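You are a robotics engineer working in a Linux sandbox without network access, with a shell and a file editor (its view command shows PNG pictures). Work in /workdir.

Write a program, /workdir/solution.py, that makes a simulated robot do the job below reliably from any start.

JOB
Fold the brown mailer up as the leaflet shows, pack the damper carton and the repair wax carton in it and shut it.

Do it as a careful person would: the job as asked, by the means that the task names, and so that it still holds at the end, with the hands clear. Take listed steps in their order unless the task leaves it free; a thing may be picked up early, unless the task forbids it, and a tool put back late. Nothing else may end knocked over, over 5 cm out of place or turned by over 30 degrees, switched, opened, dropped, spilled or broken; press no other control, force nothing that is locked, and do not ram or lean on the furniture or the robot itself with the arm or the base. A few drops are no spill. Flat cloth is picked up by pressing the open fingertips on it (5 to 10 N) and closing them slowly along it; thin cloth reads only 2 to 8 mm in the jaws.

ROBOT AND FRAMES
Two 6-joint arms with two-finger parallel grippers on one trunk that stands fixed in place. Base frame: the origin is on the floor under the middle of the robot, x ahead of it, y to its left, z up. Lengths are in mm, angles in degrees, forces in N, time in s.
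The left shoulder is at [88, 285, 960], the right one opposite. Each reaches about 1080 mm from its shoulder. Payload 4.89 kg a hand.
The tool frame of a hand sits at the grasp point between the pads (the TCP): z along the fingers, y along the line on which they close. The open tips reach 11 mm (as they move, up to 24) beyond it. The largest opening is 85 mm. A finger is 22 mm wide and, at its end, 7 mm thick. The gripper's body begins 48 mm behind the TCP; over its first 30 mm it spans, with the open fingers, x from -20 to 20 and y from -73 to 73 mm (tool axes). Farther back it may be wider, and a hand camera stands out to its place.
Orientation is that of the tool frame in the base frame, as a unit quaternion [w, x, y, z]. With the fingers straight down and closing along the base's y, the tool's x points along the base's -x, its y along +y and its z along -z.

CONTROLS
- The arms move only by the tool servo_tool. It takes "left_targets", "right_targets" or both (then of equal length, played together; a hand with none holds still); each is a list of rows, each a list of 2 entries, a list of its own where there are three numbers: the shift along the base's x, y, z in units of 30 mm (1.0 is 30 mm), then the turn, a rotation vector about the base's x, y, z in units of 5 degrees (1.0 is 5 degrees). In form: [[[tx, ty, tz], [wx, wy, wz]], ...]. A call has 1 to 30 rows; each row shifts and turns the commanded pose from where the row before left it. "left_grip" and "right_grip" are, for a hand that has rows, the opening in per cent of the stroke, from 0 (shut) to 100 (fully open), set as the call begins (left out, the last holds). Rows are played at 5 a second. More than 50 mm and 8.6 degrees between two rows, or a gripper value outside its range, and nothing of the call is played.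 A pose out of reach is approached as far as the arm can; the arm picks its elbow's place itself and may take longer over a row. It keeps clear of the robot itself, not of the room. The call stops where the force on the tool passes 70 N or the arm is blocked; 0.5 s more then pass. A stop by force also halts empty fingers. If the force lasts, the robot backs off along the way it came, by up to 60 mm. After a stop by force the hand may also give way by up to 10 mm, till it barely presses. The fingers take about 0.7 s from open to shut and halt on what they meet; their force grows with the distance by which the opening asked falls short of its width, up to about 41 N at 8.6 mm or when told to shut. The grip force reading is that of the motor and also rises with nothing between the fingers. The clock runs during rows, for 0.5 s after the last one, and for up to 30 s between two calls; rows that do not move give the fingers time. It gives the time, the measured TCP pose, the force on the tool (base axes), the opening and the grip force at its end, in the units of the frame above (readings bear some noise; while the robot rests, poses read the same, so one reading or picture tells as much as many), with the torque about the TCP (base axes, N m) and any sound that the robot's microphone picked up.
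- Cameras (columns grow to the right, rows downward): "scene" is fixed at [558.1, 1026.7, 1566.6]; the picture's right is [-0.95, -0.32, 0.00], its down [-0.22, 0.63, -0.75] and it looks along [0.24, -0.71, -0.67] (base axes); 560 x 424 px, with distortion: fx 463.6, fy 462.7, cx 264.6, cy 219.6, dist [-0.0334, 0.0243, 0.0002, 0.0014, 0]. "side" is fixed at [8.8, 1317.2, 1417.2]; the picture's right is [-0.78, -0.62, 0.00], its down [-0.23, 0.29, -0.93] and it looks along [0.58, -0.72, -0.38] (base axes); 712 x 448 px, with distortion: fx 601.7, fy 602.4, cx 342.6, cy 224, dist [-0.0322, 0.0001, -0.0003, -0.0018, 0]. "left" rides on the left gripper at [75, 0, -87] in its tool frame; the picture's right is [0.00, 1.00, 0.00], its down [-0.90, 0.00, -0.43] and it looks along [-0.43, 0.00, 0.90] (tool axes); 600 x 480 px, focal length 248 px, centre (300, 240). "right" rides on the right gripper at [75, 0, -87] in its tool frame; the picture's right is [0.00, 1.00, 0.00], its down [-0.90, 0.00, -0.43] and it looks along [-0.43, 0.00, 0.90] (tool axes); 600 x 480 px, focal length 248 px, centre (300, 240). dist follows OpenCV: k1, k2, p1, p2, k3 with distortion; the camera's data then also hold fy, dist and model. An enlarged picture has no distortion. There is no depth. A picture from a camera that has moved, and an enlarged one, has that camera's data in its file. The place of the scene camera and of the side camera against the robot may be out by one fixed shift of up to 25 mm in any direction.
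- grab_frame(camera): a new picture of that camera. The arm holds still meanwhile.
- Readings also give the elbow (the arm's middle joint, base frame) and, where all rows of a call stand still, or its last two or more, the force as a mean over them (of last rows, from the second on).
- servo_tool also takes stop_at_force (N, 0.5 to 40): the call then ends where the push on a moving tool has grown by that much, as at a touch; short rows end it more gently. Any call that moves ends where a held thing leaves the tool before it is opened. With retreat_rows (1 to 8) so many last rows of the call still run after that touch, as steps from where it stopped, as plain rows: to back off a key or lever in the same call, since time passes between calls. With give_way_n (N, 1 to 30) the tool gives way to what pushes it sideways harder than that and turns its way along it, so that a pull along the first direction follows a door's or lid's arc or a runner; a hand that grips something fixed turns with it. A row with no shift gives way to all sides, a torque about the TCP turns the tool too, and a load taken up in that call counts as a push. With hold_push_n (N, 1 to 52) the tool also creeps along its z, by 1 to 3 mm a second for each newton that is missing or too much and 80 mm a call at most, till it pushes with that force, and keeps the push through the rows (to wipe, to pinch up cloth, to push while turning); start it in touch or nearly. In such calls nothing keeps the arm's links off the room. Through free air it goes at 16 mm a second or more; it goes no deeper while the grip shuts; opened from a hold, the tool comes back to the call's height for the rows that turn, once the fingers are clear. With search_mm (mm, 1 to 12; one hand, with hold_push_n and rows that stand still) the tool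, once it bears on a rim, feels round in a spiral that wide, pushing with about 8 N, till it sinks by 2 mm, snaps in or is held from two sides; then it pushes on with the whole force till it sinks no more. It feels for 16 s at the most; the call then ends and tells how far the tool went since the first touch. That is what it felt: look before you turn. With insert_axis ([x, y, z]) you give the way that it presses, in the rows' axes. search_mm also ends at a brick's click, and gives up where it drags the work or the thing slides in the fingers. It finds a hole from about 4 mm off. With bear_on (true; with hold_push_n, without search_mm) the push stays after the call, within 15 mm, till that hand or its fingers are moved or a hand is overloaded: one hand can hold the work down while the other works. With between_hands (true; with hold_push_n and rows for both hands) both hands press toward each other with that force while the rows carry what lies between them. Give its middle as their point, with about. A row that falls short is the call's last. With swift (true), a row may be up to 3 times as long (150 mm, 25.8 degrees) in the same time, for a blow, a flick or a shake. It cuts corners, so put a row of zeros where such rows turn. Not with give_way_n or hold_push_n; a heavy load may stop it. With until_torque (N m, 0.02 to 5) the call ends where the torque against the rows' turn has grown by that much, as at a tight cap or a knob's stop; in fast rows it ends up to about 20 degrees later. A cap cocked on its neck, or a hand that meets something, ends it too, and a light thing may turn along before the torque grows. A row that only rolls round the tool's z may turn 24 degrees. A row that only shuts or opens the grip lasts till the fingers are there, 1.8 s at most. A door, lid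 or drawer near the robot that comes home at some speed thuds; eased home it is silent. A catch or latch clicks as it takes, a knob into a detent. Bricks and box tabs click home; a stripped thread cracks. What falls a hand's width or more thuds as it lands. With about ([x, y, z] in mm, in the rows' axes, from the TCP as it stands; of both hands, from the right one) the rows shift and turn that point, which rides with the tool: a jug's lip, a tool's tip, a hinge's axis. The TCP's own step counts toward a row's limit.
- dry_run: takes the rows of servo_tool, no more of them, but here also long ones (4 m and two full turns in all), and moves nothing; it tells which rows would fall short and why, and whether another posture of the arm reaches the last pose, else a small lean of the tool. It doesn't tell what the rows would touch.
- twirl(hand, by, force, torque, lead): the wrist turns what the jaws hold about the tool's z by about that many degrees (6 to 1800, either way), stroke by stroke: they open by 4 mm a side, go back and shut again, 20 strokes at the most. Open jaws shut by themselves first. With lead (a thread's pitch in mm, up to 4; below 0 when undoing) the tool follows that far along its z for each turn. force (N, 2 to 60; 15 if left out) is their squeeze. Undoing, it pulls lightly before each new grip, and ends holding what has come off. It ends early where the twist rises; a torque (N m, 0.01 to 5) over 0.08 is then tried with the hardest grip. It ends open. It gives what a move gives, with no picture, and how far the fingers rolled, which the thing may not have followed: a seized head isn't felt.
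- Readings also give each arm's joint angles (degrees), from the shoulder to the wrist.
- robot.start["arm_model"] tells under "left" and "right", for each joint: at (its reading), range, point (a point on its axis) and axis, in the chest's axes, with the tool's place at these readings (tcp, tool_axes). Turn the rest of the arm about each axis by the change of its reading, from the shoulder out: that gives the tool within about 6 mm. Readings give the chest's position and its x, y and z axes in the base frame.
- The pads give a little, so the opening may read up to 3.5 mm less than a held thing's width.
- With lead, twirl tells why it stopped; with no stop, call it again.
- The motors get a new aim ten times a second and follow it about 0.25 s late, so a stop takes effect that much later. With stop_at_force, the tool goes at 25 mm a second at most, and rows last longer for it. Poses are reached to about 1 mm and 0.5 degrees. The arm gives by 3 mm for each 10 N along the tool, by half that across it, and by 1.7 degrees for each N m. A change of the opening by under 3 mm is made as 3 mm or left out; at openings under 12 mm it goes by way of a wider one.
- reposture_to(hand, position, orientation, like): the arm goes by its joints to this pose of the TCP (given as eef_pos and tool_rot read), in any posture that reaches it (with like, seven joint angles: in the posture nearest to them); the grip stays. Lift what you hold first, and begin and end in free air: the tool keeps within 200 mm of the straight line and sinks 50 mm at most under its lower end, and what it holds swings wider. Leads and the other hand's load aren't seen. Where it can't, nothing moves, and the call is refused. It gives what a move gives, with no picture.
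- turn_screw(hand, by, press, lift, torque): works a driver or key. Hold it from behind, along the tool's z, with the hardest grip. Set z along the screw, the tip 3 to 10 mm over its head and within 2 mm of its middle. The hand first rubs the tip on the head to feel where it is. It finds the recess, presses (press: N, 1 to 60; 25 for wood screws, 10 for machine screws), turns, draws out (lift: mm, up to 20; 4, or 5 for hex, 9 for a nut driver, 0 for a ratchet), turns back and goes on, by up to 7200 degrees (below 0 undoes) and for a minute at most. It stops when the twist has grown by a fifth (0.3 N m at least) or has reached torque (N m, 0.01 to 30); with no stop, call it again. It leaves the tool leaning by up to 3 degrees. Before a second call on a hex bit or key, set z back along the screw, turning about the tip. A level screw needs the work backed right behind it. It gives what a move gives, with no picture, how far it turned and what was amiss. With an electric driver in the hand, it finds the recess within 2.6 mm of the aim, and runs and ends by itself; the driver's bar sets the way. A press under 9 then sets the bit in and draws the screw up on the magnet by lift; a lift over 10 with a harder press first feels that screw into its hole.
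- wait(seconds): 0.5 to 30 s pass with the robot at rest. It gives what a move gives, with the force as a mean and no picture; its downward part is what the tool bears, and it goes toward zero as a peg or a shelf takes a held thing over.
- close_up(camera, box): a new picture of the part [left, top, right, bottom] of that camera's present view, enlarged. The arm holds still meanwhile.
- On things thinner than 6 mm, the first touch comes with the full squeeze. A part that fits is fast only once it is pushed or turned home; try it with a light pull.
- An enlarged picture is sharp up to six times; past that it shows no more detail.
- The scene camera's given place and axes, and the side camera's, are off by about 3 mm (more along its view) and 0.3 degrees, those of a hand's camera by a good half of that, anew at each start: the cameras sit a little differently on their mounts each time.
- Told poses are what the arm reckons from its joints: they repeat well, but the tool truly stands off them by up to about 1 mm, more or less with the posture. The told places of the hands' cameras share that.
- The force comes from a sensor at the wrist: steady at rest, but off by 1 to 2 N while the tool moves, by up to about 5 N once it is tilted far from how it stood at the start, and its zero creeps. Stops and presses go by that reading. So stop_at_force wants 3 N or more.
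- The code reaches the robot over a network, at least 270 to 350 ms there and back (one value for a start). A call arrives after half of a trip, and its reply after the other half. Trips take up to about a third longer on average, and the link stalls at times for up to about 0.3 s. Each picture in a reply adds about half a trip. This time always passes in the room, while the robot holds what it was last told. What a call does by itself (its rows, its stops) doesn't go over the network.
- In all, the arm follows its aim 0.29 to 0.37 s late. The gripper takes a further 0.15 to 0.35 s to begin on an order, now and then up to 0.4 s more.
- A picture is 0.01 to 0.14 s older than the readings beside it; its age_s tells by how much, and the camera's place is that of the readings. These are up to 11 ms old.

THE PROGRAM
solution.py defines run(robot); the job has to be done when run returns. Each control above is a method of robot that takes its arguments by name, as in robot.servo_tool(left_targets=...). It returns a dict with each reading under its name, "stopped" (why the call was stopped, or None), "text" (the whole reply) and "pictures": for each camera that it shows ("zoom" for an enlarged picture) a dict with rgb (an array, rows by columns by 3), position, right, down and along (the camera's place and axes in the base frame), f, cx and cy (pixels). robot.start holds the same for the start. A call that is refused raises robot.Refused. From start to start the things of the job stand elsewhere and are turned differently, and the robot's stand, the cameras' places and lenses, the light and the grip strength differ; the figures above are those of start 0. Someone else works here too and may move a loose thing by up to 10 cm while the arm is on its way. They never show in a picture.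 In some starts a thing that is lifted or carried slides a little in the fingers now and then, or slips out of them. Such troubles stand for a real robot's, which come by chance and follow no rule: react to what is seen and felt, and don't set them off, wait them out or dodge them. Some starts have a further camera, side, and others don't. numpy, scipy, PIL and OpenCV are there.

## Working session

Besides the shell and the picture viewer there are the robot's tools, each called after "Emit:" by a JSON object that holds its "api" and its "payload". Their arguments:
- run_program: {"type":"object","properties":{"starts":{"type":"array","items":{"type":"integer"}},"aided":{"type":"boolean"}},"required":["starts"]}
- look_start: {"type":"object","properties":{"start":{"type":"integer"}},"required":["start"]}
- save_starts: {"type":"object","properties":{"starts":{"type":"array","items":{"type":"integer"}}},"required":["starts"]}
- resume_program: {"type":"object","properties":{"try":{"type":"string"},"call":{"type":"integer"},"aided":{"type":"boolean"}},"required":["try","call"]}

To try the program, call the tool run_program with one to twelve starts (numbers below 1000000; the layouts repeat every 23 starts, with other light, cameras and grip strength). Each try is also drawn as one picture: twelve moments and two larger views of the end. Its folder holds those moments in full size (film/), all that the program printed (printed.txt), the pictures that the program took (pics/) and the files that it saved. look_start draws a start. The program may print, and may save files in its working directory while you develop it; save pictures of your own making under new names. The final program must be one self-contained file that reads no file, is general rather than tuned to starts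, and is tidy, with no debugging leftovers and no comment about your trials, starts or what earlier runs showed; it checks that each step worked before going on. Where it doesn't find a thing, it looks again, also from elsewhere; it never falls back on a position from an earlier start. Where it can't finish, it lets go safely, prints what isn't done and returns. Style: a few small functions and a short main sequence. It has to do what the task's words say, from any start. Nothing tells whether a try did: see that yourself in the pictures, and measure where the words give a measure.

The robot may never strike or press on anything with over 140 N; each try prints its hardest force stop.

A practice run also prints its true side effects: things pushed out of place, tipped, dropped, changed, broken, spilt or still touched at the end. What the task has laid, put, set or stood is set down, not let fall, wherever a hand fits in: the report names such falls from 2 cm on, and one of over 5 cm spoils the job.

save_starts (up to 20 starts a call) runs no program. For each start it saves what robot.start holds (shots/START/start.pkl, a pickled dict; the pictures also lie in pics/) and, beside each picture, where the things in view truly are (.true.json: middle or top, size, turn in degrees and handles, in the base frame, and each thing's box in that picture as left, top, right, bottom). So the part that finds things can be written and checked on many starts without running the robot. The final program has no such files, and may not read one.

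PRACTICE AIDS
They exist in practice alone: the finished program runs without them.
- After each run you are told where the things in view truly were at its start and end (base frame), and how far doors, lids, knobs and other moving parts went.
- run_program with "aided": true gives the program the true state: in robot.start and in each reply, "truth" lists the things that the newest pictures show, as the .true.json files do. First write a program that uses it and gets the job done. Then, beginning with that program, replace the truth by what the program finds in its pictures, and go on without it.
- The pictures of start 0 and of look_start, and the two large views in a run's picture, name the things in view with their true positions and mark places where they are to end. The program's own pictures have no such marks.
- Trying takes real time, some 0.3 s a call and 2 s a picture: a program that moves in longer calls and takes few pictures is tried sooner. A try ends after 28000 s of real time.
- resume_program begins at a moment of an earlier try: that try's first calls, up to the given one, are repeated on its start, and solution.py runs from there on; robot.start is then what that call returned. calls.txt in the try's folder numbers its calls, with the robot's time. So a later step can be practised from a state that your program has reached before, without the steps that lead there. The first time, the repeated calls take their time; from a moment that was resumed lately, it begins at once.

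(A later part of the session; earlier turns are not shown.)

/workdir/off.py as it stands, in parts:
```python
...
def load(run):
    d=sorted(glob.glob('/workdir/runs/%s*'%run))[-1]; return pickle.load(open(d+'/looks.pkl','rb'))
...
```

Emit:
{"api": "run_program", "payload": {"starts": [43,44,34,40,42,32,36,45], "aided": true}}

```text
start 43: the program ran to its end; ended at 831 s after 346 calls; force stops 0; side effects: none; picture: runs/058_start43/film.png
truly, at the start (base frame, mm): brown mailer middle [774.0, 100.0, 741.0], turned -137.0 degrees; damper carton middle [745.0, -256.0, 761.0], turned 134.0 degrees; brown mailer inside top [776.0, 98.0, 743.0], turned -137.0 degrees; repair wax carton middle [687.0, -311.0, 760.0], turned 134.0 degrees; spares board middle [722.0, -278.0, 746.0], turned 134.0 degrees; brown mailer right front ear middle [631.0, 85.0, 741.0], turned to -0.0 degrees (shut 90.0, open 0.0); brown mailer front wall middle [714.0, 164.0, 741.0], turned to 0.0 degrees (shut 90.0, open 0.0); brown mailer right outer wall middle [683.0, 15.0, 741.0], turned to -0.0 degrees (shut 90.0, open 0.0); brown mailer right wall top middle [657.0, -9.0, 741.0], turned to 0.0 degrees (shut 90.0, open 0.0); brown mailer right inner wall middle [632.0, -33.0, 741.0], turned to 0.0 degrees (shut 90.0, open 0.0); brown mailer left front ear middle [798.0, 242.0, 741.0], turned to -0.0 degrees (shut 90.0, open 0.0); brown mailer right lid wing middle [817.0, -99.0, 741.0], turned to 0.0 degrees (shut 90.0, open 0.0); brown mailer right back ear middle [749.0, -41.0, 741.0], turned to 0.0 degrees (shut 90.0, open 0.0); brown mailer left outer wall middle [865.0, 186.0, 741.0], turned to -0.0 degrees (shut 90.0, open 0.0); brown mailer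 back wall middle [834.0, 36.0, 741.0], turned to -0.0 degrees (shut 90.0, open 0.0)
truly, at the end (base frame, mm): brown mailer middle [664.0, 180.0, 741.0], turned -89.0 degrees; damper carton middle [694.0, 180.0, 752.0], turned 90.0 degrees; brown mailer inside top [668.0, 180.0, 743.0], turned -89.0 degrees; repair wax carton middle [648.0, 177.0, 751.0], turned 91.0 degrees; brown mailer left wall top middle [663.0, 270.0, 805.0], turned to 80.9 degrees (shut 90.0, open 0.0); brown mailer right wall top middle [666.0, 89.0, 805.0], turned to 80.6 degrees (shut 90.0, open 0.0); brown mailer left lid wing middle [664.0, 261.0, 779.0], turned to 90.3 degrees (shut 90.0, open 0.0); brown mailer left outer wall middle [663.0, 273.0, 773.0], turned to 89.6 degrees (shut 90.0, open 0.0); brown mailer right lid wing middle [667.0, 98.0, 779.0], turned to 92.0 degrees (shut 90.0, open 0.0); brown mailer right outer wall middle [666.0, 86.0, 773.0], turned to 89.6 degrees (shut 90.0, open 0.0); brown mailer left inner wall middle [663.0, 266.0, 775.0], turned to 98.3 degrees (shut 90.0, open 0.0); brown mailer right front ear middle [634.0, 89.0, 772.0], turned to 89.5 degrees (shut 90.0, open 0.0); brown mailer right inner wall middle [666.0, 93.0, 775.0], turned to 98.6 degrees (shut 90.0, open 0.0); brown mailer left front ear middle [631.0, 269.0, 772.0], turned to 89.5 degrees (shut 90.0, open 0.0); brown mailer left back ear middle [694.0, 270.0, 771.0], turned to 89.5 degrees (shut 90.0, open 0.0); brown mailer right back ear middle [697.0, 90.0, 771.0], turned to 89.5 degrees (shut 90.0, open 0.0)
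truly, parts that move: brown mailer right front ear turns from 90 (shut) to 0 (open) degrees: -0 at the start, -45.4 to 119.8 on the way, 89.5 at the end; brown mailer front wall turns from 90 (shut) to 0 (open) degrees: 0 at the start, -11.9 to 151.6 on the way, 89.3 at the end; brown mailer right outer wall turns from 90 (shut) to 0 (open) degrees: -0 at the start, -0 to 90.4 on the way, 89.6 at the end; brown mailer right wall top turns from 90 (shut) to 0 (open) degrees: 0 at the start, 0 to 99.3 on the way, 80.6 at the end; brown mailer right inner wall turns from 90 (shut) to 0 (open) degrees: 0 at the start, 0 to 109.7 on the way, 98.6 at the end; brown mailer left front ear turns from 90 (shut) to 0 (open) degrees: -0 at the start, -45.4 to 114.3 on the way, 89.5 at the end; brown mailer right lid wing turns from 90 (shut) to 0 (open) degrees: 0 at the start, -0.7 to 157.9 on the way, 92 at the end; brown mailer right back ear turns from 90 (shut) to 0 (open) degrees: 0 at the start, -78.9 to 126.5 on the way, 89.5 at the end

start 44: the program ran to its end; ended at 851 s after 356 calls; force stops 0; side effects: none; picture: runs/058_start44/film.png
truly, at the start (base frame, mm): brown mailer middle [780.0, 290.0, 741.0], turned -105.0 degrees; damper carton middle [816.0, -165.0, 761.0], turned -5.0 degrees; brown mailer inside top [784.0, 289.0, 743.0], turned -105.0 degrees; repair wax carton middle [824.0, -85.0, 760.0], turned -5.0 degrees; brown mailer front wall middle [695.0, 313.0, 741.0], turned to 0.0 degrees (shut 90.0, open 0.0); brown mailer left front ear middle [726.0, 423.0, 741.0], turned to -0.0 degrees (shut 90.0, open 0.0); brown mailer right front ear middle [667.0, 201.0, 741.0], turned to -0.0 degrees (shut 90.0, open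 0.0); brown mailer left outer wall middle [812.0, 411.0, 741.0], turned to -0.0 degrees (shut 90.0, open 0.0); brown mailer left wall top middle [821.0, 445.0, 741.0], turned to 0.0 degrees (shut 90.0, open 0.0); brown mailer left inner wall middle [830.0, 478.0, 741.0], turned to 0.0 degrees (shut 90.0, open 0.0); brown mailer right outer wall middle [748.0, 169.0, 741.0], turned to -0.0 degrees (shut 90.0, open 0.0); spares board middle [819.0, -133.0, 746.0], turned -5.0 degrees; brown mailer right wall top middle [739.0, 136.0, 741.0], turned to 0.0 degrees (shut 90.0, open 0.0); brown mailer left back ear middle [894.0, 379.0, 741.0], turned to 0.0 degrees (shut 90.0, open 0.0); brown mailer back wall middle [865.0, 267.0, 741.0], turned to -0.0 degrees (shut 90.0, open 0.0); brown mailer right inner wall middle [730.0, 103.0, 741.0], turned to 0.0 degrees (shut 90.0, open 0.0)
truly, at the end (base frame, mm): brown mailer middle [667.0, 191.0, 741.0], turned -90.0 degrees; damper carton middle [697.0, 191.0, 752.0], turned 90.0 degrees; brown mailer inside top [671.0, 191.0, 743.0], turned -90.0 degrees; repair wax carton middle [650.0, 187.0, 751.0], turned 91.0 degrees; brown mailer right wall top middle [668.0, 100.0, 805.0], turned to 80.8 degrees (shut 90.0, open 0.0); brown mailer left wall top middle [666.0, 281.0, 805.0], turned to 81.0 degrees (shut 90.0, open 0.0); brown mailer right lid wing middle [668.0, 110.0, 780.0], turned to 93.2 degrees (shut 90.0, open 0.0); brown mailer left lid wing middle [667.0, 272.0, 780.0], turned to 91.6 degrees (shut 90.0, open 0.0); brown mailer right outer wall middle [668.0, 97.0, 773.0], turned to 89.6 degrees (shut 90.0, open 0.0); brown mailer left outer wall middle [666.0, 284.0, 773.0], turned to 89.6 degrees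 (shut 90.0, open 0.0); brown mailer right inner wall middle [668.0, 104.0, 775.0], turned to 98.5 degrees (shut 90.0, open 0.0); brown mailer right front ear middle [636.0, 100.0, 772.0], turned to 89.5 degrees (shut 90.0, open 0.0); brown mailer left inner wall middle [666.0, 277.0, 775.0], turned to 98.2 degrees (shut 90.0, open 0.0); brown mailer left front ear middle [634.0, 280.0, 772.0], turned to 89.5 degrees (shut 90.0, open 0.0); brown mailer left back ear middle [697.0, 281.0, 771.0], turned to 89.5 degrees (shut 90.0, open 0.0); brown mailer right back ear middle [699.0, 101.0, 771.0], turned to 89.5 degrees (shut 90.0, open 0.0)
truly, parts that move: brown mailer front wall turns from 90 (shut) to 0 (open) degrees: 0 at the start, -12 to 149.1 on the way, 89.2 at the end; brown mailer left front ear turns from 90 (shut) to 0 (open) degrees: -0 at the start, -35.6 to 118 on the way, 89.5 at the end; brown mailer right front ear turns from 90 (shut) to 0 (open) degrees: -0 at the start, -35.6 to 116.4 on the way, 89.5 at the end; brown mailer left outer wall turns from 90 (shut) to 0 (open) degrees: -0 at the start, -0 to 90.2 on the way, 89.6 at the end; brown mailer left wall top turns from 90 (shut) to 0 (open) degrees: 0 at the start, 0 to 99 on the way, 81 at the end; brown mailer left inner wall turns from 90 (shut) to 0 (open) degrees: 0 at the start, 0 to 108.6 on the way, 98.2 at the end; brown mailer right outer wall turns from 90 (shut) to 0 (open) degrees: -0 at the start, -0 to 90.4 on the way, 89.6 at the end; brown mailer right wall top turns from 90 (shut) to 0 (open) degrees: 0 at the start, 0 to 99.2 on the way, 80.8 at the end

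start 34: the program ran to its end; ended at 775 s after 341 calls; force stops 0; side effects: none; picture: runs/058_start34/film.png
truly, at the start (base frame, mm): brown mailer middle [787.0, 192.0, 741.0], turned -72.0 degrees; damper carton middle [763.0, -160.0, 761.0], turned -80.0 degrees; brown mailer inside top [791.0, 193.0, 743.0], turned -72.0 degrees; repair wax carton middle [841.0, -145.0, 760.0], turned -80.0 degrees; brown mailer left front ear middle [669.0, 274.0, 741.0], turned to -0.0 degrees (shut 90.0, open 0.0); brown mailer left wall top middle [738.0, 344.0, 741.0], turned to 0.0 degrees (shut 90.0, open 0.0); brown mailer left outer wall middle [749.0, 311.0, 741.0], turned to -0.0 degrees (shut 90.0, open 0.0); brown mailer left inner wall middle [727.0, 377.0, 741.0], turned to 0.0 degrees (shut 90.0, open 0.0); brown mailer front wall middle [704.0, 165.0, 741.0], turned to 0.0 degrees (shut 90.0, open 0.0); brown mailer left back ear middle [834.0, 328.0, 741.0], turned to 0.0 degrees (shut 90.0, open 0.0); spares board middle [794.0, -154.0, 746.0], turned -80.0 degrees; brown mailer back wall middle [871.0, 219.0, 741.0], turned to -0.0 degrees (shut 90.0, open 0.0); brown mailer right front ear middle [740.0, 56.0, 741.0], turned to -0.0 degrees (shut 90.0, open 0.0); brown mailer right outer wall middle [826.0, 73.0, 741.0], turned to -0.0 degrees (shut 90.0, open 0.0); brown mailer left lid wing middle [921.0, 346.0, 741.0], turned to 0.0 degrees (shut 90.0, open 0.0); brown mailer right inner wall middle [847.0, 7.0, 741.0], turned to 0.0 degrees (shut 90.0, open 0.0)
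truly, at the end (base frame, mm): brown mailer middle [714.0, 190.0, 741.0], turned -89.0 degrees; damper carton middle [743.0, 190.0, 752.0], turned -90.0 degrees; brown mailer inside top [718.0, 190.0, 743.0], turned -89.0 degrees; repair wax carton middle [697.0, 188.0, 751.0], turned -88.0 degrees; brown mailer left wall top middle [712.0, 280.0, 805.0], turned to 81.6 degrees (shut 90.0, open 0.0); brown mailer right wall top middle [716.0, 100.0, 805.0], turned to 80.8 degrees (shut 90.0, open 0.0); brown mailer left lid wing middle [713.0, 272.0, 780.0], turned to 91.4 degrees (shut 90.0, open 0.0); brown mailer right lid wing middle [716.0, 109.0, 780.0], turned to 91.6 degrees (shut 90.0, open 0.0); brown mailer left outer wall middle [712.0, 284.0, 773.0], turned to 89.6 degrees (shut 90.0, open 0.0); brown mailer right outer wall middle [716.0, 97.0, 773.0], turned to 89.6 degrees (shut 90.0, open 0.0); brown mailer left inner wall middle [712.0, 277.0, 775.0], turned to 97.7 degrees (shut 90.0, open 0.0); brown mailer right front ear middle [684.0, 100.0, 772.0], turned to 89.5 degrees (shut 90.0, open 0.0); brown mailer left front ear middle [680.0, 280.0, 772.0], turned to 89.5 degrees (shut 90.0, open 0.0); brown mailer right inner wall middle [715.0, 104.0, 775.0], turned to 98.5 degrees (shut 90.0, open 0.0); brown mailer left back ear middle [743.0, 281.0, 771.0], turned to 89.5 degrees (shut 90.0, open 0.0); brown mailer right back ear middle [746.0, 101.0, 771.0], turned to 89.5 degrees (shut 90.0, open 0.0)
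truly, parts that move: brown mailer left front ear turns from 90 (shut) to 0 (open) degrees: -0 at the start, -29.5 to 118.3 on the way, 89.5 at the end; brown mailer left wall top turns from 90 (shut) to 0 (open) degrees: 0 at the start, 0 to 99.1 on the way, 81.6 at the end; brown mailer left outer wall turns from 90 (shut) to 0 (open) degrees: -0 at the start, -0 to 90.3 on the way, 89.6 at the end; brown mailer left inner wall turns from 90 (shut) to 0 (open) degrees: 0 at the start, 0 to 107.6 on the way, 97.7 at the end; brown mailer front wall turns from 90 (shut) to 0 (open) degrees: 0 at the start, -11 to 147.6 on the way, 89.2 at the end; brown mailer left back ear turns from 90 (shut) to 0 (open) degrees: 0 at the start, -76.8 to 122 on the way, 89.5 at the end; brown mailer back wall turns from 90 (shut) to 0 (open) degrees: -0 at the start, -0.4 to 161.2 on the way, 91.1 at the end; brown mailer right front ear turns from 90 (shut) to 0 (open) degrees: -0 at the start, -29.5 to 115.7 on the way, 89.5 at the end

start 40: the program ran to its end; ended at 841 s after 357 calls; force stops 0; side effects: repair wax carton was let fall 2 cm into its place; picture: runs/058_start40/film.png
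truly, at the start (base frame, mm): brown mailer middle [780.0, 240.0, 741.0], turned -107.0 degrees; damper carton middle [890.0, -60.0, 761.0], turned -112.0 degrees; brown mailer inside top [784.0, 238.0, 743.0], turned -107.0 degrees; repair wax carton middle [964.0, -90.0, 760.0], turned -112.0 degrees; brown mailer front wall middle [696.0, 265.0, 741.0], turned to 0.0 degrees (shut 90.0, open 0.0); brown mailer right inner wall middle [724.0, 54.0, 741.0], turned to 0.0 degrees (shut 90.0, open 0.0); brown mailer left front ear middle [730.0, 375.0, 741.0], turned to -0.0 degrees (shut 90.0, open 0.0); brown mailer right front ear middle [664.0, 154.0, 741.0], turned to -0.0 degrees (shut 90.0, open 0.0); brown mailer right wall top middle [734.0, 87.0, 741.0], turned to 0.0 degrees (shut 90.0, open 0.0); spares board middle [920.0, -72.0, 746.0], turned -112.0 degrees; brown mailer right outer wall middle [744.0, 120.0, 741.0], turned to -0.0 degrees (shut 90.0, open 0.0); brown mailer left outer wall middle [816.0, 359.0, 741.0], turned to -0.0 degrees (shut 90.0, open 0.0)
truly, at the end (base frame, mm): brown mailer middle [713.0, 187.0, 741.0], turned -89.0 degrees; damper carton middle [743.0, 187.0, 752.0], turned -89.0 degrees; brown mailer inside top [717.0, 188.0, 743.0], turned -89.0 degrees; repair wax carton middle [691.0, 181.0, 751.0], turned -89.0 degrees; brown mailer left wall top middle [712.0, 278.0, 805.0], turned to 81.0 degrees (shut 90.0, open 0.0); brown mailer right wall top middle [714.0, 97.0, 805.0], turned to 80.6 degrees (shut 90.0, open 0.0); brown mailer left lid wing middle [713.0, 269.0, 779.0], turned to 91.6 degrees (shut 90.0, open 0.0); brown mailer right lid wing middle [715.0, 106.0, 779.0], turned to 91.0 degrees (shut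 90.0, open 0.0); brown mailer left outer wall middle [712.0, 281.0, 773.0], turned to 89.6 degrees (shut 90.0, open 0.0); brown mailer right outer wall middle [714.0, 94.0, 773.0], turned to 89.6 degrees (shut 90.0, open 0.0); brown mailer left inner wall middle [712.0, 274.0, 775.0], turned to 98.3 degrees (shut 90.0, open 0.0); brown mailer right front ear middle [682.0, 97.0, 772.0], turned to 89.5 degrees (shut 90.0, open 0.0); brown mailer right inner wall middle [714.0, 101.0, 775.0], turned to 98.7 degrees (shut 90.0, open 0.0); brown mailer left front ear middle [680.0, 277.0, 772.0], turned to 89.5 degrees (shut 90.0, open 0.0); brown mailer left back ear middle [743.0, 278.0, 771.0], turned to 89.5 degrees (shut 90.0, open 0.0); brown mailer right back ear middle [745.0, 98.0, 771.0], turned to 89.5 degrees (shut 90.0, open 0.0)
truly, parts that move: brown mailer front wall turns from 90 (shut) to 0 (open) degrees: 0 at the start, -10.2 to 148.4 on the way, 89.3 at the end; brown mailer right inner wall turns from 90 (shut) to 0 (open) degrees: 0 at the start, 0 to 110.1 on the way, 98.7 at the end; brown mailer left front ear turns from 90 (shut) to 0 (open) degrees: -0 at the start, -32.8 to 117.3 on the way, 89.5 at the end; brown mailer right front ear turns from 90 (shut) to 0 (open) degrees: -0 at the start, -32.8 to 116.5 on the way, 89.5 at the end; brown mailer right wall top turns from 90 (shut) to 0 (open) degrees: 0 at the start, 0 to 99.4 on the way, 80.6 at the end; brown mailer right outer wall turns from 90 (shut) to 0 (open) degrees: -0 at the start, -0 to 90.4 on the way, 89.6 at the end; brown mailer left outer wall turns from 90 (shut) to 0 (open) degrees: -0 at the start, -0 to 90.3 on the way, 89.6 at the end; brown mailer left wall top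 turns from 90 (shut) to 0 (open) degrees: 0 at the start, 0 to 99 on the way, 81 at the end

start 42: the program ran to its end; ended at 813 s after 346 calls; force stops 0; side effects: none; picture: runs/058_start42/film.png
truly, at the start (base frame, mm): brown mailer middle [776.0, 98.0, 741.0], turned -117.0 degrees; damper carton middle [947.0, -240.0, 761.0], turned 82.0 degrees; brown mailer inside top [780.0, 96.0, 743.0], turned -117.0 degrees; repair wax carton middle [868.0, -229.0, 760.0], turned 82.0 degrees; brown mailer left front ear middle [751.0, 240.0, 741.0], turned to -0.0 degrees (shut 90.0, open 0.0); brown mailer front wall middle [698.0, 138.0, 741.0], turned to 0.0 degrees (shut 90.0, open 0.0); brown mailer left wall top middle [848.0, 241.0, 741.0], turned to 0.0 degrees (shut 90.0, open 0.0); brown mailer left outer wall middle [833.0, 210.0, 741.0], turned to -0.0 degrees (shut 90.0, open 0.0); brown mailer left inner wall middle [864.0, 271.0, 741.0], turned to 0.0 degrees (shut 90.0, open 0.0); brown mailer left back ear middle [906.0, 162.0, 741.0], turned to 0.0 degrees (shut 90.0, open 0.0); brown mailer right front ear middle [647.0, 35.0, 741.0], turned to -0.0 degrees (shut 90.0, open 0.0); brown mailer right inner wall middle [689.0, -75.0, 741.0], turned to 0.0 degrees (shut 90.0, open 0.0); brown mailer back wall middle [855.0, 58.0, 741.0], turned to -0.0 degrees (shut 90.0, open 0.0); brown mailer right wall top middle [704.0, -45.0, 741.0], turned to 0.0 degrees (shut 90.0, open 0.0); brown mailer right outer wall middle [720.0, -13.0, 741.0], turned to -0.0 degrees (shut 90.0, open 0.0); brown mailer left lid wing middle [980.0, 113.0, 741.0], turned to 0.0 degrees (shut 90.0, open 0.0)
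truly, at the end (base frame, mm): brown mailer middle [712.0, 181.0, 741.0], turned -90.0 degrees; damper carton middle [742.0, 181.0, 752.0], turned 89.0 degrees; brown mailer inside top [716.0, 181.0, 743.0], turned -90.0 degrees; repair wax carton middle [696.0, 179.0, 751.0], turned 91.0 degrees; brown mailer left wall top middle [712.0, 272.0, 805.0], turned to 80.8 degrees (shut 90.0, open 0.0); brown mailer right wall top middle [712.0, 91.0, 805.0], turned to 80.7 degrees (shut 90.0, open 0.0); brown mailer left lid wing middle [713.0, 263.0, 779.0], turned to 91.9 degrees (shut 90.0, open 0.0); brown mailer left outer wall middle [713.0, 275.0, 773.0], turned to 89.6 degrees (shut 90.0, open 0.0); brown mailer right lid wing middle [713.0, 100.0, 779.0], turned to 90.6 degrees (shut 90.0, open 0.0); brown mailer left inner wall middle [712.0, 268.0, 775.0], turned to 98.4 degrees (shut 90.0, open 0.0); brown mailer right outer wall middle [712.0, 88.0, 773.0], turned to 89.6 degrees (shut 90.0, open 0.0); brown mailer left front ear middle [681.0, 272.0, 772.0], turned to 89.5 degrees (shut 90.0, open 0.0); brown mailer right inner wall middle [712.0, 95.0, 775.0], turned to 98.6 degrees (shut 90.0, open 0.0); brown mailer right front ear middle [680.0, 91.0, 772.0], turned to 89.5 degrees (shut 90.0, open 0.0); brown mailer left back ear middle [743.0, 271.0, 771.0], turned to 89.5 degrees (shut 90.0, open 0.0); brown mailer right back ear middle [743.0, 91.0, 771.0], turned to 89.5 degrees (shut 90.0, open 0.0)
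truly, parts that move: brown mailer left front ear turns from 90 (shut) to 0 (open) degrees: -0 at the start, -27.9 to 116.6 on the way, 89.5 at the end; brown mailer front wall turns from 90 (shut) to 0 (open) degrees: 0 at the start, -11.5 to 147 on the way, 89.2 at the end; brown mailer left wall top turns from 90 (shut) to 0 (open) degrees: 0 at the start, 0 to 98.9 on the way, 80.8 at the end; brown mailer left outer wall turns from 90 (shut) to 0 (open) degrees: -0 at the start, -0 to 90.3 on the way, 89.6 at the end; brown mailer left inner wall turns from 90 (shut) to 0 (open) degrees: 0 at the start, 0 to 109.2 on the way, 98.4 at the end; brown mailer left back ear turns from 90 (shut) to 0 (open) degrees: 0 at the start, -76 to 120.9 on the way, 89.5 at the end; brown mailer right front ear turns from 90 (shut) to 0 (open) degrees: -0 at the start, -27.9 to 116.2 on the way, 89.5 at the end; brown mailer right inner wall turns from 90 (shut) to 0 (open) degrees: 0 at the start, 0 to 108.8 on the way, 98.6 at the end

start 32: the program ran to its end; ended at 824 s after 358 calls; force stops 0; side effects: none; picture: runs/058_start32/film.png
truly, at the start (base frame, mm): brown mailer middle [709.0, 235.0, 741.0], turned -90.0 degrees; damper carton middle [816.0, -109.0, 761.0], turned 84.0 degrees; brown mailer inside top [713.0, 235.0, 743.0], turned -90.0 degrees; repair wax carton middle [737.0, -101.0, 760.0], turned 84.0 degrees; brown mailer left front ear middle [622.0, 350.0, 741.0], turned to -0.0 degrees (shut 90.0, open 0.0); brown mailer left wall top middle [708.0, 395.0, 741.0], turned to 0.0 degrees (shut 90.0, open 0.0); brown mailer left inner wall middle [708.0, 429.0, 741.0], turned to 0.0 degrees (shut 90.0, open 0.0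); brown mailer left outer wall middle [708.0, 360.0, 741.0], turned to -0.0 degrees (shut 90.0, open 0.0); brown mailer front wall middle [621.0, 235.0, 741.0], turned to 0.0 degrees (shut 90.0, open 0.0); spares board middle [785.0, -106.0, 746.0], turned 84.0 degrees; brown mailer right inner wall middle [709.0, 41.0, 741.0], turned to 0.0 degrees (shut 90.0, open 0.0); brown mailer right wall top middle [709.0, 75.0, 741.0], turned to 0.0 degrees (shut 90.0, open 0.0); brown mailer right front ear middle [622.0, 120.0, 741.0], turned to -0.0 degrees (shut 90.0, open 0.0); brown mailer left back ear middle [795.0, 350.0, 741.0], turned to 0.0 degrees (shut 90.0, open 0.0); brown mailer right outer wall middle [709.0, 110.0, 741.0], turned to -0.0 degrees (shut 90.0, open 0.0)
truly, at the end (base frame, mm): brown mailer middle [664.0, 200.0, 741.0], turned -90.0 degrees; damper carton middle [693.0, 201.0, 752.0], turned 88.0 degrees; brown mailer inside top [668.0, 200.0, 743.0], turned -90.0 degrees; repair wax carton middle [646.0, 200.0, 751.0], turned 91.0 degrees; brown mailer left wall top middle [663.0, 291.0, 805.0], turned to 81.1 degrees (shut 90.0, open 0.0); brown mailer right wall top middle [664.0, 110.0, 805.0], turned to 81.1 degrees (shut 90.0, open 0.0); brown mailer left lid wing middle [664.0, 282.0, 779.0], turned to 91.2 degrees (shut 90.0, open 0.0); brown mailer left outer wall middle [663.0, 294.0, 773.0], turned to 89.6 degrees (shut 90.0, open 0.0); brown mailer right lid wing middle [665.0, 118.0, 779.0], turned to 89.8 degrees (shut 90.0, open 0.0); brown mailer right outer wall middle [664.0, 107.0, 773.0], turned to 89.6 degrees (shut 90.0, open 0.0); brown mailer left inner wall middle [663.0, 287.0, 775.0], turned to 98.2 degrees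 (shut 90.0, open 0.0); brown mailer left front ear middle [632.0, 290.0, 772.0], turned to 89.5 degrees (shut 90.0, open 0.0); brown mailer right inner wall middle [664.0, 114.0, 775.0], turned to 98.2 degrees (shut 90.0, open 0.0); brown mailer right front ear middle [632.0, 110.0, 772.0], turned to 89.5 degrees (shut 90.0, open 0.0); brown mailer left back ear middle [694.0, 291.0, 771.0], turned to 89.5 degrees (shut 90.0, open 0.0); brown mailer right back ear middle [695.0, 110.0, 771.0], turned to 89.5 degrees (shut 90.0, open 0.0)
truly, parts that move: brown mailer left front ear turns from 90 (shut) to 0 (open) degrees: -0 at the start, -28.8 to 116 on the way, 89.5 at the end; brown mailer left wall top turns from 90 (shut) to 0 (open) degrees: 0 at the start, 0 to 99 on the way, 81.1 at the end; brown mailer left inner wall turns from 90 (shut) to 0 (open) degrees: 0 at the start, 0 to 99.6 on the way, 98.2 at the end; brown mailer left outer wall turns from 90 (shut) to 0 (open) degrees: -0 at the start, -0 to 90.3 on the way, 89.6 at the end; brown mailer front wall turns from 90 (shut) to 0 (open) degrees: 0 at the start, -10.1 to 147.5 on the way, 89.3 at the end; brown mailer right inner wall turns from 90 (shut) to 0 (open) degrees: 0 at the start, 0 to 100.1 on the way, 98.2 at the end; brown mailer right wall top turns from 90 (shut) to 0 (open) degrees: 0 at the start, 0 to 99 on the way, 81.1 at the end; brown mailer right front ear turns from 90 (shut) to 0 (open) degrees: -0 at the start, -28.8 to 115.8 on the way, 89.5 at the end

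start 36: the program ran to its end; ended at 798 s after 343 calls; force stops 0; side effects: none; picture: runs/058_start36/film.png
truly, at the start (base frame, mm): brown mailer middle [729.0, 207.0, 741.0], turned -86.0 degrees; damper carton middle [871.0, -185.0, 761.0], turned 66.0 degrees; brown mailer inside top [733.0, 207.0, 743.0], turned -86.0 degrees; repair wax carton middle [798.0, -152.0, 760.0], turned 66.0 degrees; brown mailer left front ear middle [636.0, 316.0, 741.0], turned to -0.0 degrees (shut 90.0, open 0.0); brown mailer front wall middle [642.0, 201.0, 741.0], turned to -0.0 degrees (shut 90.0, open 0.0); brown mailer left outer wall middle [721.0, 331.0, 741.0], turned to -0.0 degrees (shut 90.0, open 0.0); brown mailer left wall top middle [719.0, 366.0, 741.0], turned to 0.0 degrees (shut 90.0, open 0.0); brown mailer left inner wall middle [717.0, 400.0, 741.0], turned to 0.0 degrees (shut 90.0, open 0.0); brown mailer right front ear middle [650.0, 86.0, 741.0], turned to -0.0 degrees (shut 90.0, open 0.0); brown mailer left back ear middle [809.0, 327.0, 741.0], turned to 0.0 degrees (shut 90.0, open 0.0); brown mailer back wall middle [817.0, 212.0, 741.0], turned to -0.0 degrees (shut 90.0, open 0.0); brown mailer right outer wall middle [737.0, 82.0, 741.0], turned to -0.0 degrees (shut 90.0, open 0.0); brown mailer right wall top middle [740.0, 47.0, 741.0], turned to 0.0 degrees (shut 90.0, open 0.0); brown mailer right back ear middle [823.0, 97.0, 741.0], turned to 0.0 degrees (shut 90.0, open 0.0); brown mailer right inner wall middle [742.0, 13.0, 741.0], turned to 0.0 degrees (shut 90.0, open 0.0)
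truly, at the end (base frame, mm): brown mailer middle [710.0, 184.0, 741.0], turned -89.0 degrees; damper carton middle [739.0, 184.0, 752.0], turned 89.0 degrees; brown mailer inside top [714.0, 184.0, 743.0], turned -89.0 degrees; repair wax carton middle [693.0, 180.0, 751.0], turned 92.0 degrees; brown mailer right wall top middle [712.0, 94.0, 805.0], turned to 80.7 degrees (shut 90.0, open 0.0); brown mailer left wall top middle [708.0, 275.0, 805.0], turned to 80.8 degrees (shut 90.0, open 0.0); brown mailer right lid wing middle [712.0, 103.0, 780.0], turned to 91.4 degrees (shut 90.0, open 0.0); brown mailer left lid wing middle [709.0, 267.0, 780.0], turned to 89.0 degrees (shut 90.0, open 0.0); brown mailer right outer wall middle [712.0, 91.0, 773.0], turned to 89.6 degrees (shut 90.0, open 0.0); brown mailer left outer wall middle [708.0, 278.0, 773.0], turned to 89.6 degrees (shut 90.0, open 0.0); brown mailer right front ear middle [680.0, 94.0, 772.0], turned to 89.5 degrees (shut 90.0, open 0.0); brown mailer right inner wall middle [712.0, 98.0, 775.0], turned to 98.5 degrees (shut 90.0, open 0.0); brown mailer left inner wall middle [709.0, 271.0, 775.0], turned to 98.4 degrees (shut 90.0, open 0.0); brown mailer left front ear middle [677.0, 274.0, 772.0], turned to 89.5 degrees (shut 90.0, open 0.0); brown mailer right back ear middle [743.0, 95.0, 771.0], turned to 89.5 degrees (shut 90.0, open 0.0); brown mailer left back ear middle [739.0, 275.0, 771.0], turned to 89.5 degrees (shut 90.0, open 0.0)
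truly, parts that move: brown mailer left front ear turns from 90 (shut) to 0 (open) degrees: -0 at the start, -53.7 to 115.3 on the way, 89.5 at the end; brown mailer front wall turns from 90 (shut) to 0 (open) degrees: -0 at the start, -11.1 to 154 on the way, 89.3 at the end; brown mailer left outer wall turns from 90 (shut) to 0 (open) degrees: -0 at the start, -0 to 90.2 on the way, 89.6 at the end; brown mailer left wall top turns from 90 (shut) to 0 (open) degrees: 0 at the start, 0 to 99 on the way, 80.8 at the end; brown mailer left inner wall turns from 90 (shut) to 0 (open) degrees: 0 at the start, 0 to 110.4 on the way, 98.4 at the end; brown mailer right front ear turns from 90 (shut) to 0 (open) degrees: -0 at the start, -53.7 to 118.1 on the way, 89.5 at the end; brown mailer left back ear turns from 90 (shut) to 0 (open) degrees: 0 at the start, -75.9 to 120.4 on the way, 89.5 at the end; brown mailer back wall turns from 90 (shut) to 0 (open) degrees: -0 at the start, -0.5 to 161.2 on the way, 91.1 at the end

start 45: the program ran to its end; ended at 848 s after 358 calls; force stops 0; side effects: none; picture: runs/058_start45/film.png
truly, at the start (base frame, mm): brown mailer middle [765.0, 313.0, 741.0], turned -118.0 degrees; damper carton middle [776.0, -101.0, 761.0], turned 3.0 degrees; brown mailer inside top [769.0, 312.0, 743.0], turned -118.0 degrees; repair wax carton middle [771.0, -21.0, 760.0], turned 3.0 degrees; spares board middle [774.0, -69.0, 746.0], turned 3.0 degrees; brown mailer right inner wall middle [675.0, 141.0, 741.0], turned to 0.0 degrees (shut 90.0, open 0.0); brown mailer left front ear middle [741.0, 455.0, 741.0], turned to -0.0 degrees (shut 90.0, open 0.0); brown mailer front wall middle [687.0,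 354.0, 741.0], turned to 0.0 degrees (shut 90.0, open 0.0); brown mailer right wall top middle [691.0, 172.0, 741.0], turned to 0.0 degrees (shut 90.0, open 0.0); brown mailer right outer wall middle [707.0, 203.0, 741.0], turned to -0.0 degrees (shut 90.0, open 0.0); brown mailer left outer wall middle [823.0, 424.0, 741.0], turned to -0.0 degrees (shut 90.0, open 0.0); brown mailer left wall top middle [839.0, 455.0, 741.0], turned to 0.0 degrees (shut 90.0, open 0.0); brown mailer right front ear middle [635.0, 251.0, 741.0], turned to -0.0 degrees (shut 90.0, open 0.0); brown mailer left inner wall middle [855.0, 486.0, 741.0], turned to 0.0 degrees (shut 90.0, open 0.0); brown mailer right back ear middle [789.0, 171.0, 741.0], turned to 0.0 degrees (shut 90.0, open 0.0)
truly, at the end (base frame, mm): brown mailer middle [666.0, 235.0, 741.0], turned -90.0 degrees; damper carton middle [696.0, 235.0, 752.0], turned 90.0 degrees; brown mailer inside top [670.0, 235.0, 743.0], turned -90.0 degrees; repair wax carton middle [648.0, 232.0, 751.0], turned 90.0 degrees; brown mailer right wall top middle [666.0, 145.0, 805.0], turned to 80.9 degrees (shut 90.0, open 0.0); brown mailer left wall top middle [666.0, 325.0, 805.0], turned to 80.7 degrees (shut 90.0, open 0.0); brown mailer right lid wing middle [667.0, 152.0, 780.0], turned to 89.0 degrees (shut 90.0, open 0.0); brown mailer left lid wing middle [666.0, 317.0, 780.0], turned to 90.6 degrees (shut 90.0, open 0.0); brown mailer right outer wall middle [666.0, 141.0, 773.0], turned to 89.6 degrees (shut 90.0, open 0.0); brown mailer left outer wall middle [666.0, 328.0, 773.0], turned to 89.6 degrees (shut 90.0, open 0.0); brown mailer right inner wall middle [666.0, 148.0, 775.0], turned to 98.4 degrees (shut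 90.0, open 0.0); brown mailer right front ear middle [634.0, 145.0, 772.0], turned to 89.5 degrees (shut 90.0, open 0.0); brown mailer left inner wall middle [666.0, 321.0, 775.0], turned to 98.6 degrees (shut 90.0, open 0.0); brown mailer left front ear middle [634.0, 325.0, 772.0], turned to 89.5 degrees (shut 90.0, open 0.0); brown mailer right back ear middle [697.0, 145.0, 771.0], turned to 89.5 degrees (shut 90.0, open 0.0); brown mailer left back ear middle [697.0, 325.0, 771.0], turned to 89.5 degrees (shut 90.0, open 0.0)
truly, parts that move: brown mailer right inner wall turns from 90 (shut) to 0 (open) degrees: 0 at the start, 0 to 109.2 on the way, 98.4 at the end; brown mailer left front ear turns from 90 (shut) to 0 (open) degrees: -0 at the start, -32.7 to 116.9 on the way, 89.5 at the end; brown mailer front wall turns from 90 (shut) to 0 (open) degrees: 0 at the start, -10.6 to 148.4 on the way, 89.4 at the end; brown mailer right wall top turns from 90 (shut) to 0 (open) degrees: 0 at the start, 0 to 99.3 on the way, 80.9 at the end; brown mailer right outer wall turns from 90 (shut) to 0 (open) degrees: -0 at the start, -0 to 90.4 on the way, 89.6 at the end; brown mailer left outer wall turns from 90 (shut) to 0 (open) degrees: -0 at the start, -0 to 90.3 on the way, 89.6 at the end; brown mailer left wall top turns from 90 (shut) to 0 (open) degrees: 0 at the start, 0 to 99 on the way, 80.7 at the end; brown mailer right front ear turns from 90 (shut) to 0 (open) degrees: -0 at the start, -32.7 to 117.5 on the way, 89.5 at the end
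```

```bash
cd /workdir; python3 sum.py 058 | grep -v -E 'fold_back_wa|lift_back_wa|twist_wing' | cut -c1-200
```

```text
== 058_start32 calls 356 looks 22 qmin 0.89 err [1.3 0.7 0.4] F32 clicks 4  dam(-1,29,11)t0 rep(-0,-18,10)t0 l91 tf88 llw91 rlw90 lwt81 rwt81
== 058_start34 calls 339 looks 21 qmin 0.87 err [1.3 1.1 0.4] F34 clicks 4  dam(1,29,11)t0 rep(2,-17,10)t0 l91 tf89 llw91 rlw92 lwt82 rwt81
== 058_start36 calls 341 looks 21 qmin 0.90 err [1.4 1.2 0.6] F32 clicks 4  dam(1,29,11)t0 rep(4,-17,10)t0 l90 tf89 llw89 rlw91 lwt81 rwt81
== 058_start40 calls 355 looks 22 qmin 0.81 err [1.4 2.4 0.5] F33 clicks 4  dam(1,30,11)t0 rep(6,-22,10)t0 l91 tf88 llw92 rlw91 lwt81 rwt81
   263 find_carton R(65,-9,273) M=-279,-248,1y1t0 !right hand out of reach, approached as far as the arm can: row 4 (row 4: joint 3 at its end (1 is at the shoulder); short 
== 058_start42 calls 344 looks 21 qmin 0.83 err [0.9 1.1 0.7] F32 clicks 4  dam(0,30,11)t0 rep(2,-16,10)t0 l91 tf89 llw92 rlw91 lwt81 rwt81
== 058_start43 calls 344 looks 21 qmin 0.68 err [2.4 0.9 0.7] F34 clicks 4  dam(1,30,11)t0 rep(3,-16,10)t0 l91 tf88 llw90 rlw92 lwt81 rwt81
   16 slide_blank L(-155,65,146) R(158,-76,140) M=1,1,1y-1t0 !left hand out of reach, approached as far as the arm can: row 8 (row 8: joint 3 at its end (1 is at the shoulde
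== 058_start44 calls 354 looks 22 qmin 0.84 err [1.7 0.8 0.4] F34 clicks 4  dam(0,30,11)t0 rep(4,-17,10)t0 l90 tf89 llw92 rlw93 lwt81 rwt81
== 058_start45 calls 356 looks 22 qmin 0.84 err [2.2 1.8 0.5] F32 clicks 4  dam(0,30,11)t0 rep(3,-18,10)t0 l90 tf89 llw91 rlw89 lwt81 rwt81
```

```bash
cd /workdir; sed -n '/^# .* inbox repair None/,/fold_wing\|twist_wing/p' runs/058_start40/trace.txt | grep -v -E '^[0-9]+ (look|check_place) $' | cut -c1-230 | head -48; echo; grep -E '^16 |^17 |^1[89] |^2[0-3] |look err' runs/058_start43/trace.txt | cut -c1-250 | head -16; python3 - <<'E'
import glob,re,collections,numpy as np
D=collections.defaultdict(list)
for f in glob.glob('/workdir/runs/058*/trace.txt'):
    for l in open(f):
        m=re.match(r'# \d+ check \d+ (\w+) \[(.*?)\] q([\d.]+)(?: \| \[(.*?)\] q([\d.]+))?',l)
        if m: D[m[1]].append((np.abs(np.array(m[2].split(),float)).max(),float(m[3]),float(m[5] or 0)-float(m[3]) if m[4] and np.abs(np.array(m[4].split(),float)).max()>7 else -1))
for k,v in D.items(): v=np.array(v); print(k,len(v),'shift max %.1f'%v[:,0].max(),'q min %.2f med %.2f'%(v[:,1].min(),np.median(v[:,1])),'best rival %+.2f'%v[:,2].max())
E
```

```text
# 260 inbox repair None 
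261 find_carton R(48,28,273) M=-356,-95,1y1t0
262 find_carton 
263 find_carton R(65,-9,273) M=-279,-248,1y1t0 !right hand out of reach, approached as far as the arm can: row 4 (row 4: joint 3 at its end (1 is at the shoulder); short by 6.0 mm and 0.0 degrees)
264 find_carton 
# 264 repair [964. -90.  67.] err -0.6,-0.4,-0.7 y-0.5 t0
265 pick R(0,0,57)w60 M=-159,-339,1y24t0
266 pick 
267 pick R(0,0,18)w60 M=-160,-338,1y23t0
268 pick R(0,0,18)w36 rep:1,0,21 y0 t0 
269 pick R(0,0,77)w36 rep:1,0,80 y0 t0 
270 put_in R(235,-27,78)w36 rep:234,-27,81 y-0 t32 M=-1,2,1y1t0
271 look L(-195,-16,287)w69 rep:235,-24,81 y0 t32 
# 272 look err -1.4,-2.4,-0.1 q0.92 fw89 bw89 l-11 tf0(+3) lfe90(-9) lbe90(-5) low90 lwt81 liw98 rfe90(-7) rbe90 row90(+3) rwt80 riw99
273 put_in R(0,-18,53)w36 rep:-1,-19,56 y1 t32 M=1,2,1y1t0
274 put_in R(0,-17,34)w35 dam:0,34,12 y-0 t0 rep:0,-17,37 y1 t27 M=0,3,1y-0t0
275 put_in R(0,-17,34)w41 rep:6,-18,11 y1 t0 
276 put_in R(0,-31,133)w41 
277 look L(-195,-17,287)w69 R(195,-16,288)w41F-2,0,1 M=0,3,1y0t0
# 279 look err 0.4,-1.7,-0.1 q0.92 fw89 bw89 l-11 tf0(+3) lfe90(-9) lbe90(-5) low90 lwt81 liw98 rfe90(-7) rbe90 row90(+3) rwt80 riw99
# 279 inbox repair (array([689., 187.,  91.]), 9) err -3.1,6.1,6.7 y-0.3 t0
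280 steady L(-93,-8,67)w69 M=0,2,1y-0t0
# 282 check 74 steady [ 0.7  0.8 -0.2] q0.61 | [ 0.7  0.8 -0.3] q0.61
283 steady L(-93,-8,58)w69F-1,-1,2 
284 steady L(-93,-8,57)w71F0,-3,17 dam:0,33,13 y-0 t0 rep:6,-19,12 y1 t0 M=0,2,2y-0t0
285 twist_wing L(-93,-8,57)w71F1,-3,18 R(107,66,116)w45F1,1,2 rep:6,-18,12 y1 t0 

16 slide_blank L(-155,65,146) R(158,-76,140) M=1,1,1y-1t0 !left hand out of reach, approached as far as the arm can: row 8 (row 8: joint 3 at its end (1 is at the shoulder); short by 13.0 mm and 3.0 degrees)
17 check_place 
18 check_place 
19 slide_blank L(-157,76,0) 
20 slide_blank R(157,-76,0) 
21 slide_blank L(-104,-97,0)F-1,2,4 R(224,-60,0)F-2,0,3 M=59,-76,2y32t0
22 slide_blank L(-74,-189,0)F0,2,4 R(233,-68,-1) M=77,-126,2y47t0
23 slide_blank L(-154,72,81) R(153,-72,80) M=0,4,2y1t0
# 26 look err -1.1,0.2,0.2 q0.83 
# 44 look err -1.2,0.3,0.2 q0.80 bw23
# 62 look err -1.4,0.2,0.2 q0.81 bw96 l-11 lbe-44 rbe-45
# 78 look err -2.4,-0.3,-0.3 q0.68 fw87 bw95 l-11 lfe-21 lbe-44 rfe-21 rbe-45
# 98 look err -2.0,0.3,-0.0 q0.90 fw87 bw82 l-11 lfe-21 lbe-42(-3) rfe81 rbe86
# 118 look err -1.6,0.1,-0.1 q0.85 fw88 bw78 l-11 lfe81 lbe83 rfe81 rbe86
# 140 look err -1.4,0.4,0.2 q0.81 fw87 bw88 l-10 lfe82 lbe83 low40 rfe81 rbe86
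# 165 look err -1.8,0.4,0.3 q0.82 fw88 bw88 l-10 lfe90(-7) lbe90(-7) low90 lwt81 liw98 rfe81 rbe86
slide_blank 8 shift max 2.4 q min 0.53 med 0.77 best rival -1.00
hold 24 shift max 4.9 q min 0.16 med 0.52 best rival -0.12
take_hold 52 shift max 1.7 q min 0.61 med 0.76 best rival -1.00
steady 40 shift max 1.3 q min 0.44 med 0.59 best rival -1.00
```

```bash
cd /workdir && grep -h ' check .* hold' runs/058*/trace.txt | cut -c1-110; python3 - <<'E'
import pickle,glob,numpy as np,json
for d in sorted(glob.glob('shots/*'),key=lambda s:int(s.split('/')[1])):
    n=int(d.split('/')[1])
    if n>22: continue
    T={}
    for f in glob.glob(d+'/**/*.true.json',recursive=True):
        j=json.load(open(f)); j=j if isinstance(j,list) else j.get('things',j)
        for t in j: T[t['name']]=t
    m=T.get('brown mailer')
    if not m: continue
    c=np.array(m['centre'][:2]); y=np.radians(m['yaw']); R=np.array([[np.cos(y),-np.sin(y)],[np.sin(y),np.cos(y)]])
    r=lambda h,dg:np.linalg.norm(c+R@[h*157,-h*dg*76]-[60,-h*420])
    b=T.get('spares board',{'centre':[0,0]})['centre']
    print(n,c,m['yaw'],'reach now L%.0f R%.0f | other L%.0f R%.0f'%(r(-1,1),r(1,1),r(-1,-1),r(1,-1)),'board',b[:2])
E
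```

```text
# 29 check 14 hold [ 1.3 -0.5  0.4] q0.45 | [ 1.3 -0.5  0.4] q0.45
# 46 check 18 hold [-0.1  0.2 -0.1] q0.63 | [-0.1  0.2 -0.1] q0.63
# 65 check 22 hold [-3.  -0.8 -0.3] q0.54 | [ 119.7 -101.6   35.2] q0.06
# 29 check 14 hold [ 1.2 -2.2  0.5] q0.16 | [ 1.2 -2.2  0.5] q0.16
# 45 check 18 hold [0.2 0.4 0. ] q0.76 | [0.2 0.4 0. ] q0.76
# 64 check 22 hold [-2.9 -1.8 -0.1] q0.51 | [112.9 -73.7  11.2] q0.07
# 29 check 14 hold [ 0.3  0.2 -0.3] q0.58 | [ 0.3  0.2 -0.3] q0.57
# 46 check 18 hold [ 0.5 -0.1  0.1] q0.73 | [ 0.5 -0.1  0.1] q0.73
# 65 check 22 hold [-2.1 -1.6 -0. ] q0.58 | [162.  -79.3  -3.2] q0.07
# 29 check 14 hold [ 2.  -2.1  0.8] q0.22 | [ 2.  -2.   0.8] q0.22
# 46 check 18 hold [-0.2  1.  -0. ] q0.44 | [-0.2  1.  -0. ] q0.44
# 65 check 22 hold [-2.5 -1.7 -0.3] q0.22 | [179.5 -73.9  33.6] q0.10
# 30 check 14 hold [ 0.4  1.6 -0.5] q0.41 | [ 0.4  1.5 -0.5] q0.41
# 46 check 18 hold [0.7 0.3 0.1] q0.52 | [0.7 0.3 0.1] q0.52
# 65 check 22 hold [-2.  -0.5  0.6] q0.56 | [311.9 -96.3 -60.3] q0.06
# 30 check 14 hold [ 0.2  1.9 -0.6] q0.61 | [ 0.2  1.8 -0.6] q0.60
# 47 check 18 hold [ 0.8 -0.3  0.3] q0.56 | [ 0.8 -0.3  0.3] q0.56
# 66 check 22 hold [-0.7 -1.4  0.5] q0.66 | [ 199.9 -121.1   -6.3] q0.01
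# 30 check 14 hold [ 1.4 -1.   0.7] q0.34 | [ 1.3 -1.   0.7] q0.34
# 46 check 18 hold [0.6 0.2 0.1] q0.48 | [0.6 0.3 0.1] q0.48
# 65 check 22 hold [-4.9 -0.8 -0.1] q0.37 | [ 125.9 -128.7   42.7] q0.03
# 30 check 14 hold [ 1.9 -1.   0.7] q0.27 | [ 42.  -83.6  42.6] q0.13
# 47 check 18 hold [0.1 0.5 0.1] q0.54 | [0.1 0.5 0.1] q0.54
# 66 check 22 hold [-3.5 -2.5 -0.3] q0.32 | [  83.5 -104.9   44. ] q0.05
0 [696. 297.] -98.0 reach now L733 R786 | other L584 R883 board [0, 0]
1 [758. 210.] -114.0 reach now L837 R766 | other L693 R838 board [693.0, -150.0]
2 [752.  47.] -77.0 reach now L758 R718 | other L629 R867 board [768.0, -303.0]
3 [700. 196.] -80.0 reach now L690 R743 | other L544 R881 board [810.0, -148.0]
4 [678. 264.] -86.0 reach now L683 R761 | other L531 R883 board [0, 0]
5 [726.  61.] -61.0 reach now L682 R742 | other L584 R894 board [755.0, -292.0]
6 [757. 228.] -123.0 reach now L852 R782 | other L719 R826 board [723.0, -195.0]
7 [775. 204.] -126.0 reach now L879 R780 | other L747 R820 board [761.0, -75.0]
8 [723. 146.] -103.0 reach now L785 R701 | other L633 R806 board [860.0, -227.0]
9 [709. 235.] -90.0 reach now L726 R759 | other L574 R880 board [0, 0]
10 [759.  68.] -76.0 reach now L757 R735 | other L626 R885 board [753.0, -291.0]
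11 [787. 192.] -72.0 reach now L753 R829 | other L615 R977 board [794.0, -154.0]
12 [732. 288.] -94.0 reach now L759 R808 | other L608 R917 board [773.0, -93.0]
13 [729. 207.] -86.0 reach now L736 R762 | other L585 R893 board [0, 0]
14 [751.  13.] -69.0 reach now L743 R724 | other L633 R876 board [789.0, -343.0]
15 [769. 134.] -64.0 reach now L717 R805 | other L599 R957 board [0, 0]
16 [749. 210.] -93.0 reach now L775 R770 | other L623 R890 board [738.0, -139.0]
17 [780. 240.] -107.0 reach now L840 R803 | other L693 R892 board [0, 0]
18 [750. 272.] -127.0 reach now L848 R813 | other L724 R838 board [0, 0]
19 [776.  98.] -117.0 reach now L882 R709 | other L735 R791 board [915.0, -236.0]
20 [774. 100.] -137.0 reach now L921 R720 | other L793 R743 board [722.0, -278.0]
21 [780. 290.] -105.0 reach now L834 R837 | other L688 R926 board [819.0, -133.0]
22 [765. 313.] -118.0 reach now L846 R846 | other L715 R894 board [774.0, -69.0]
```

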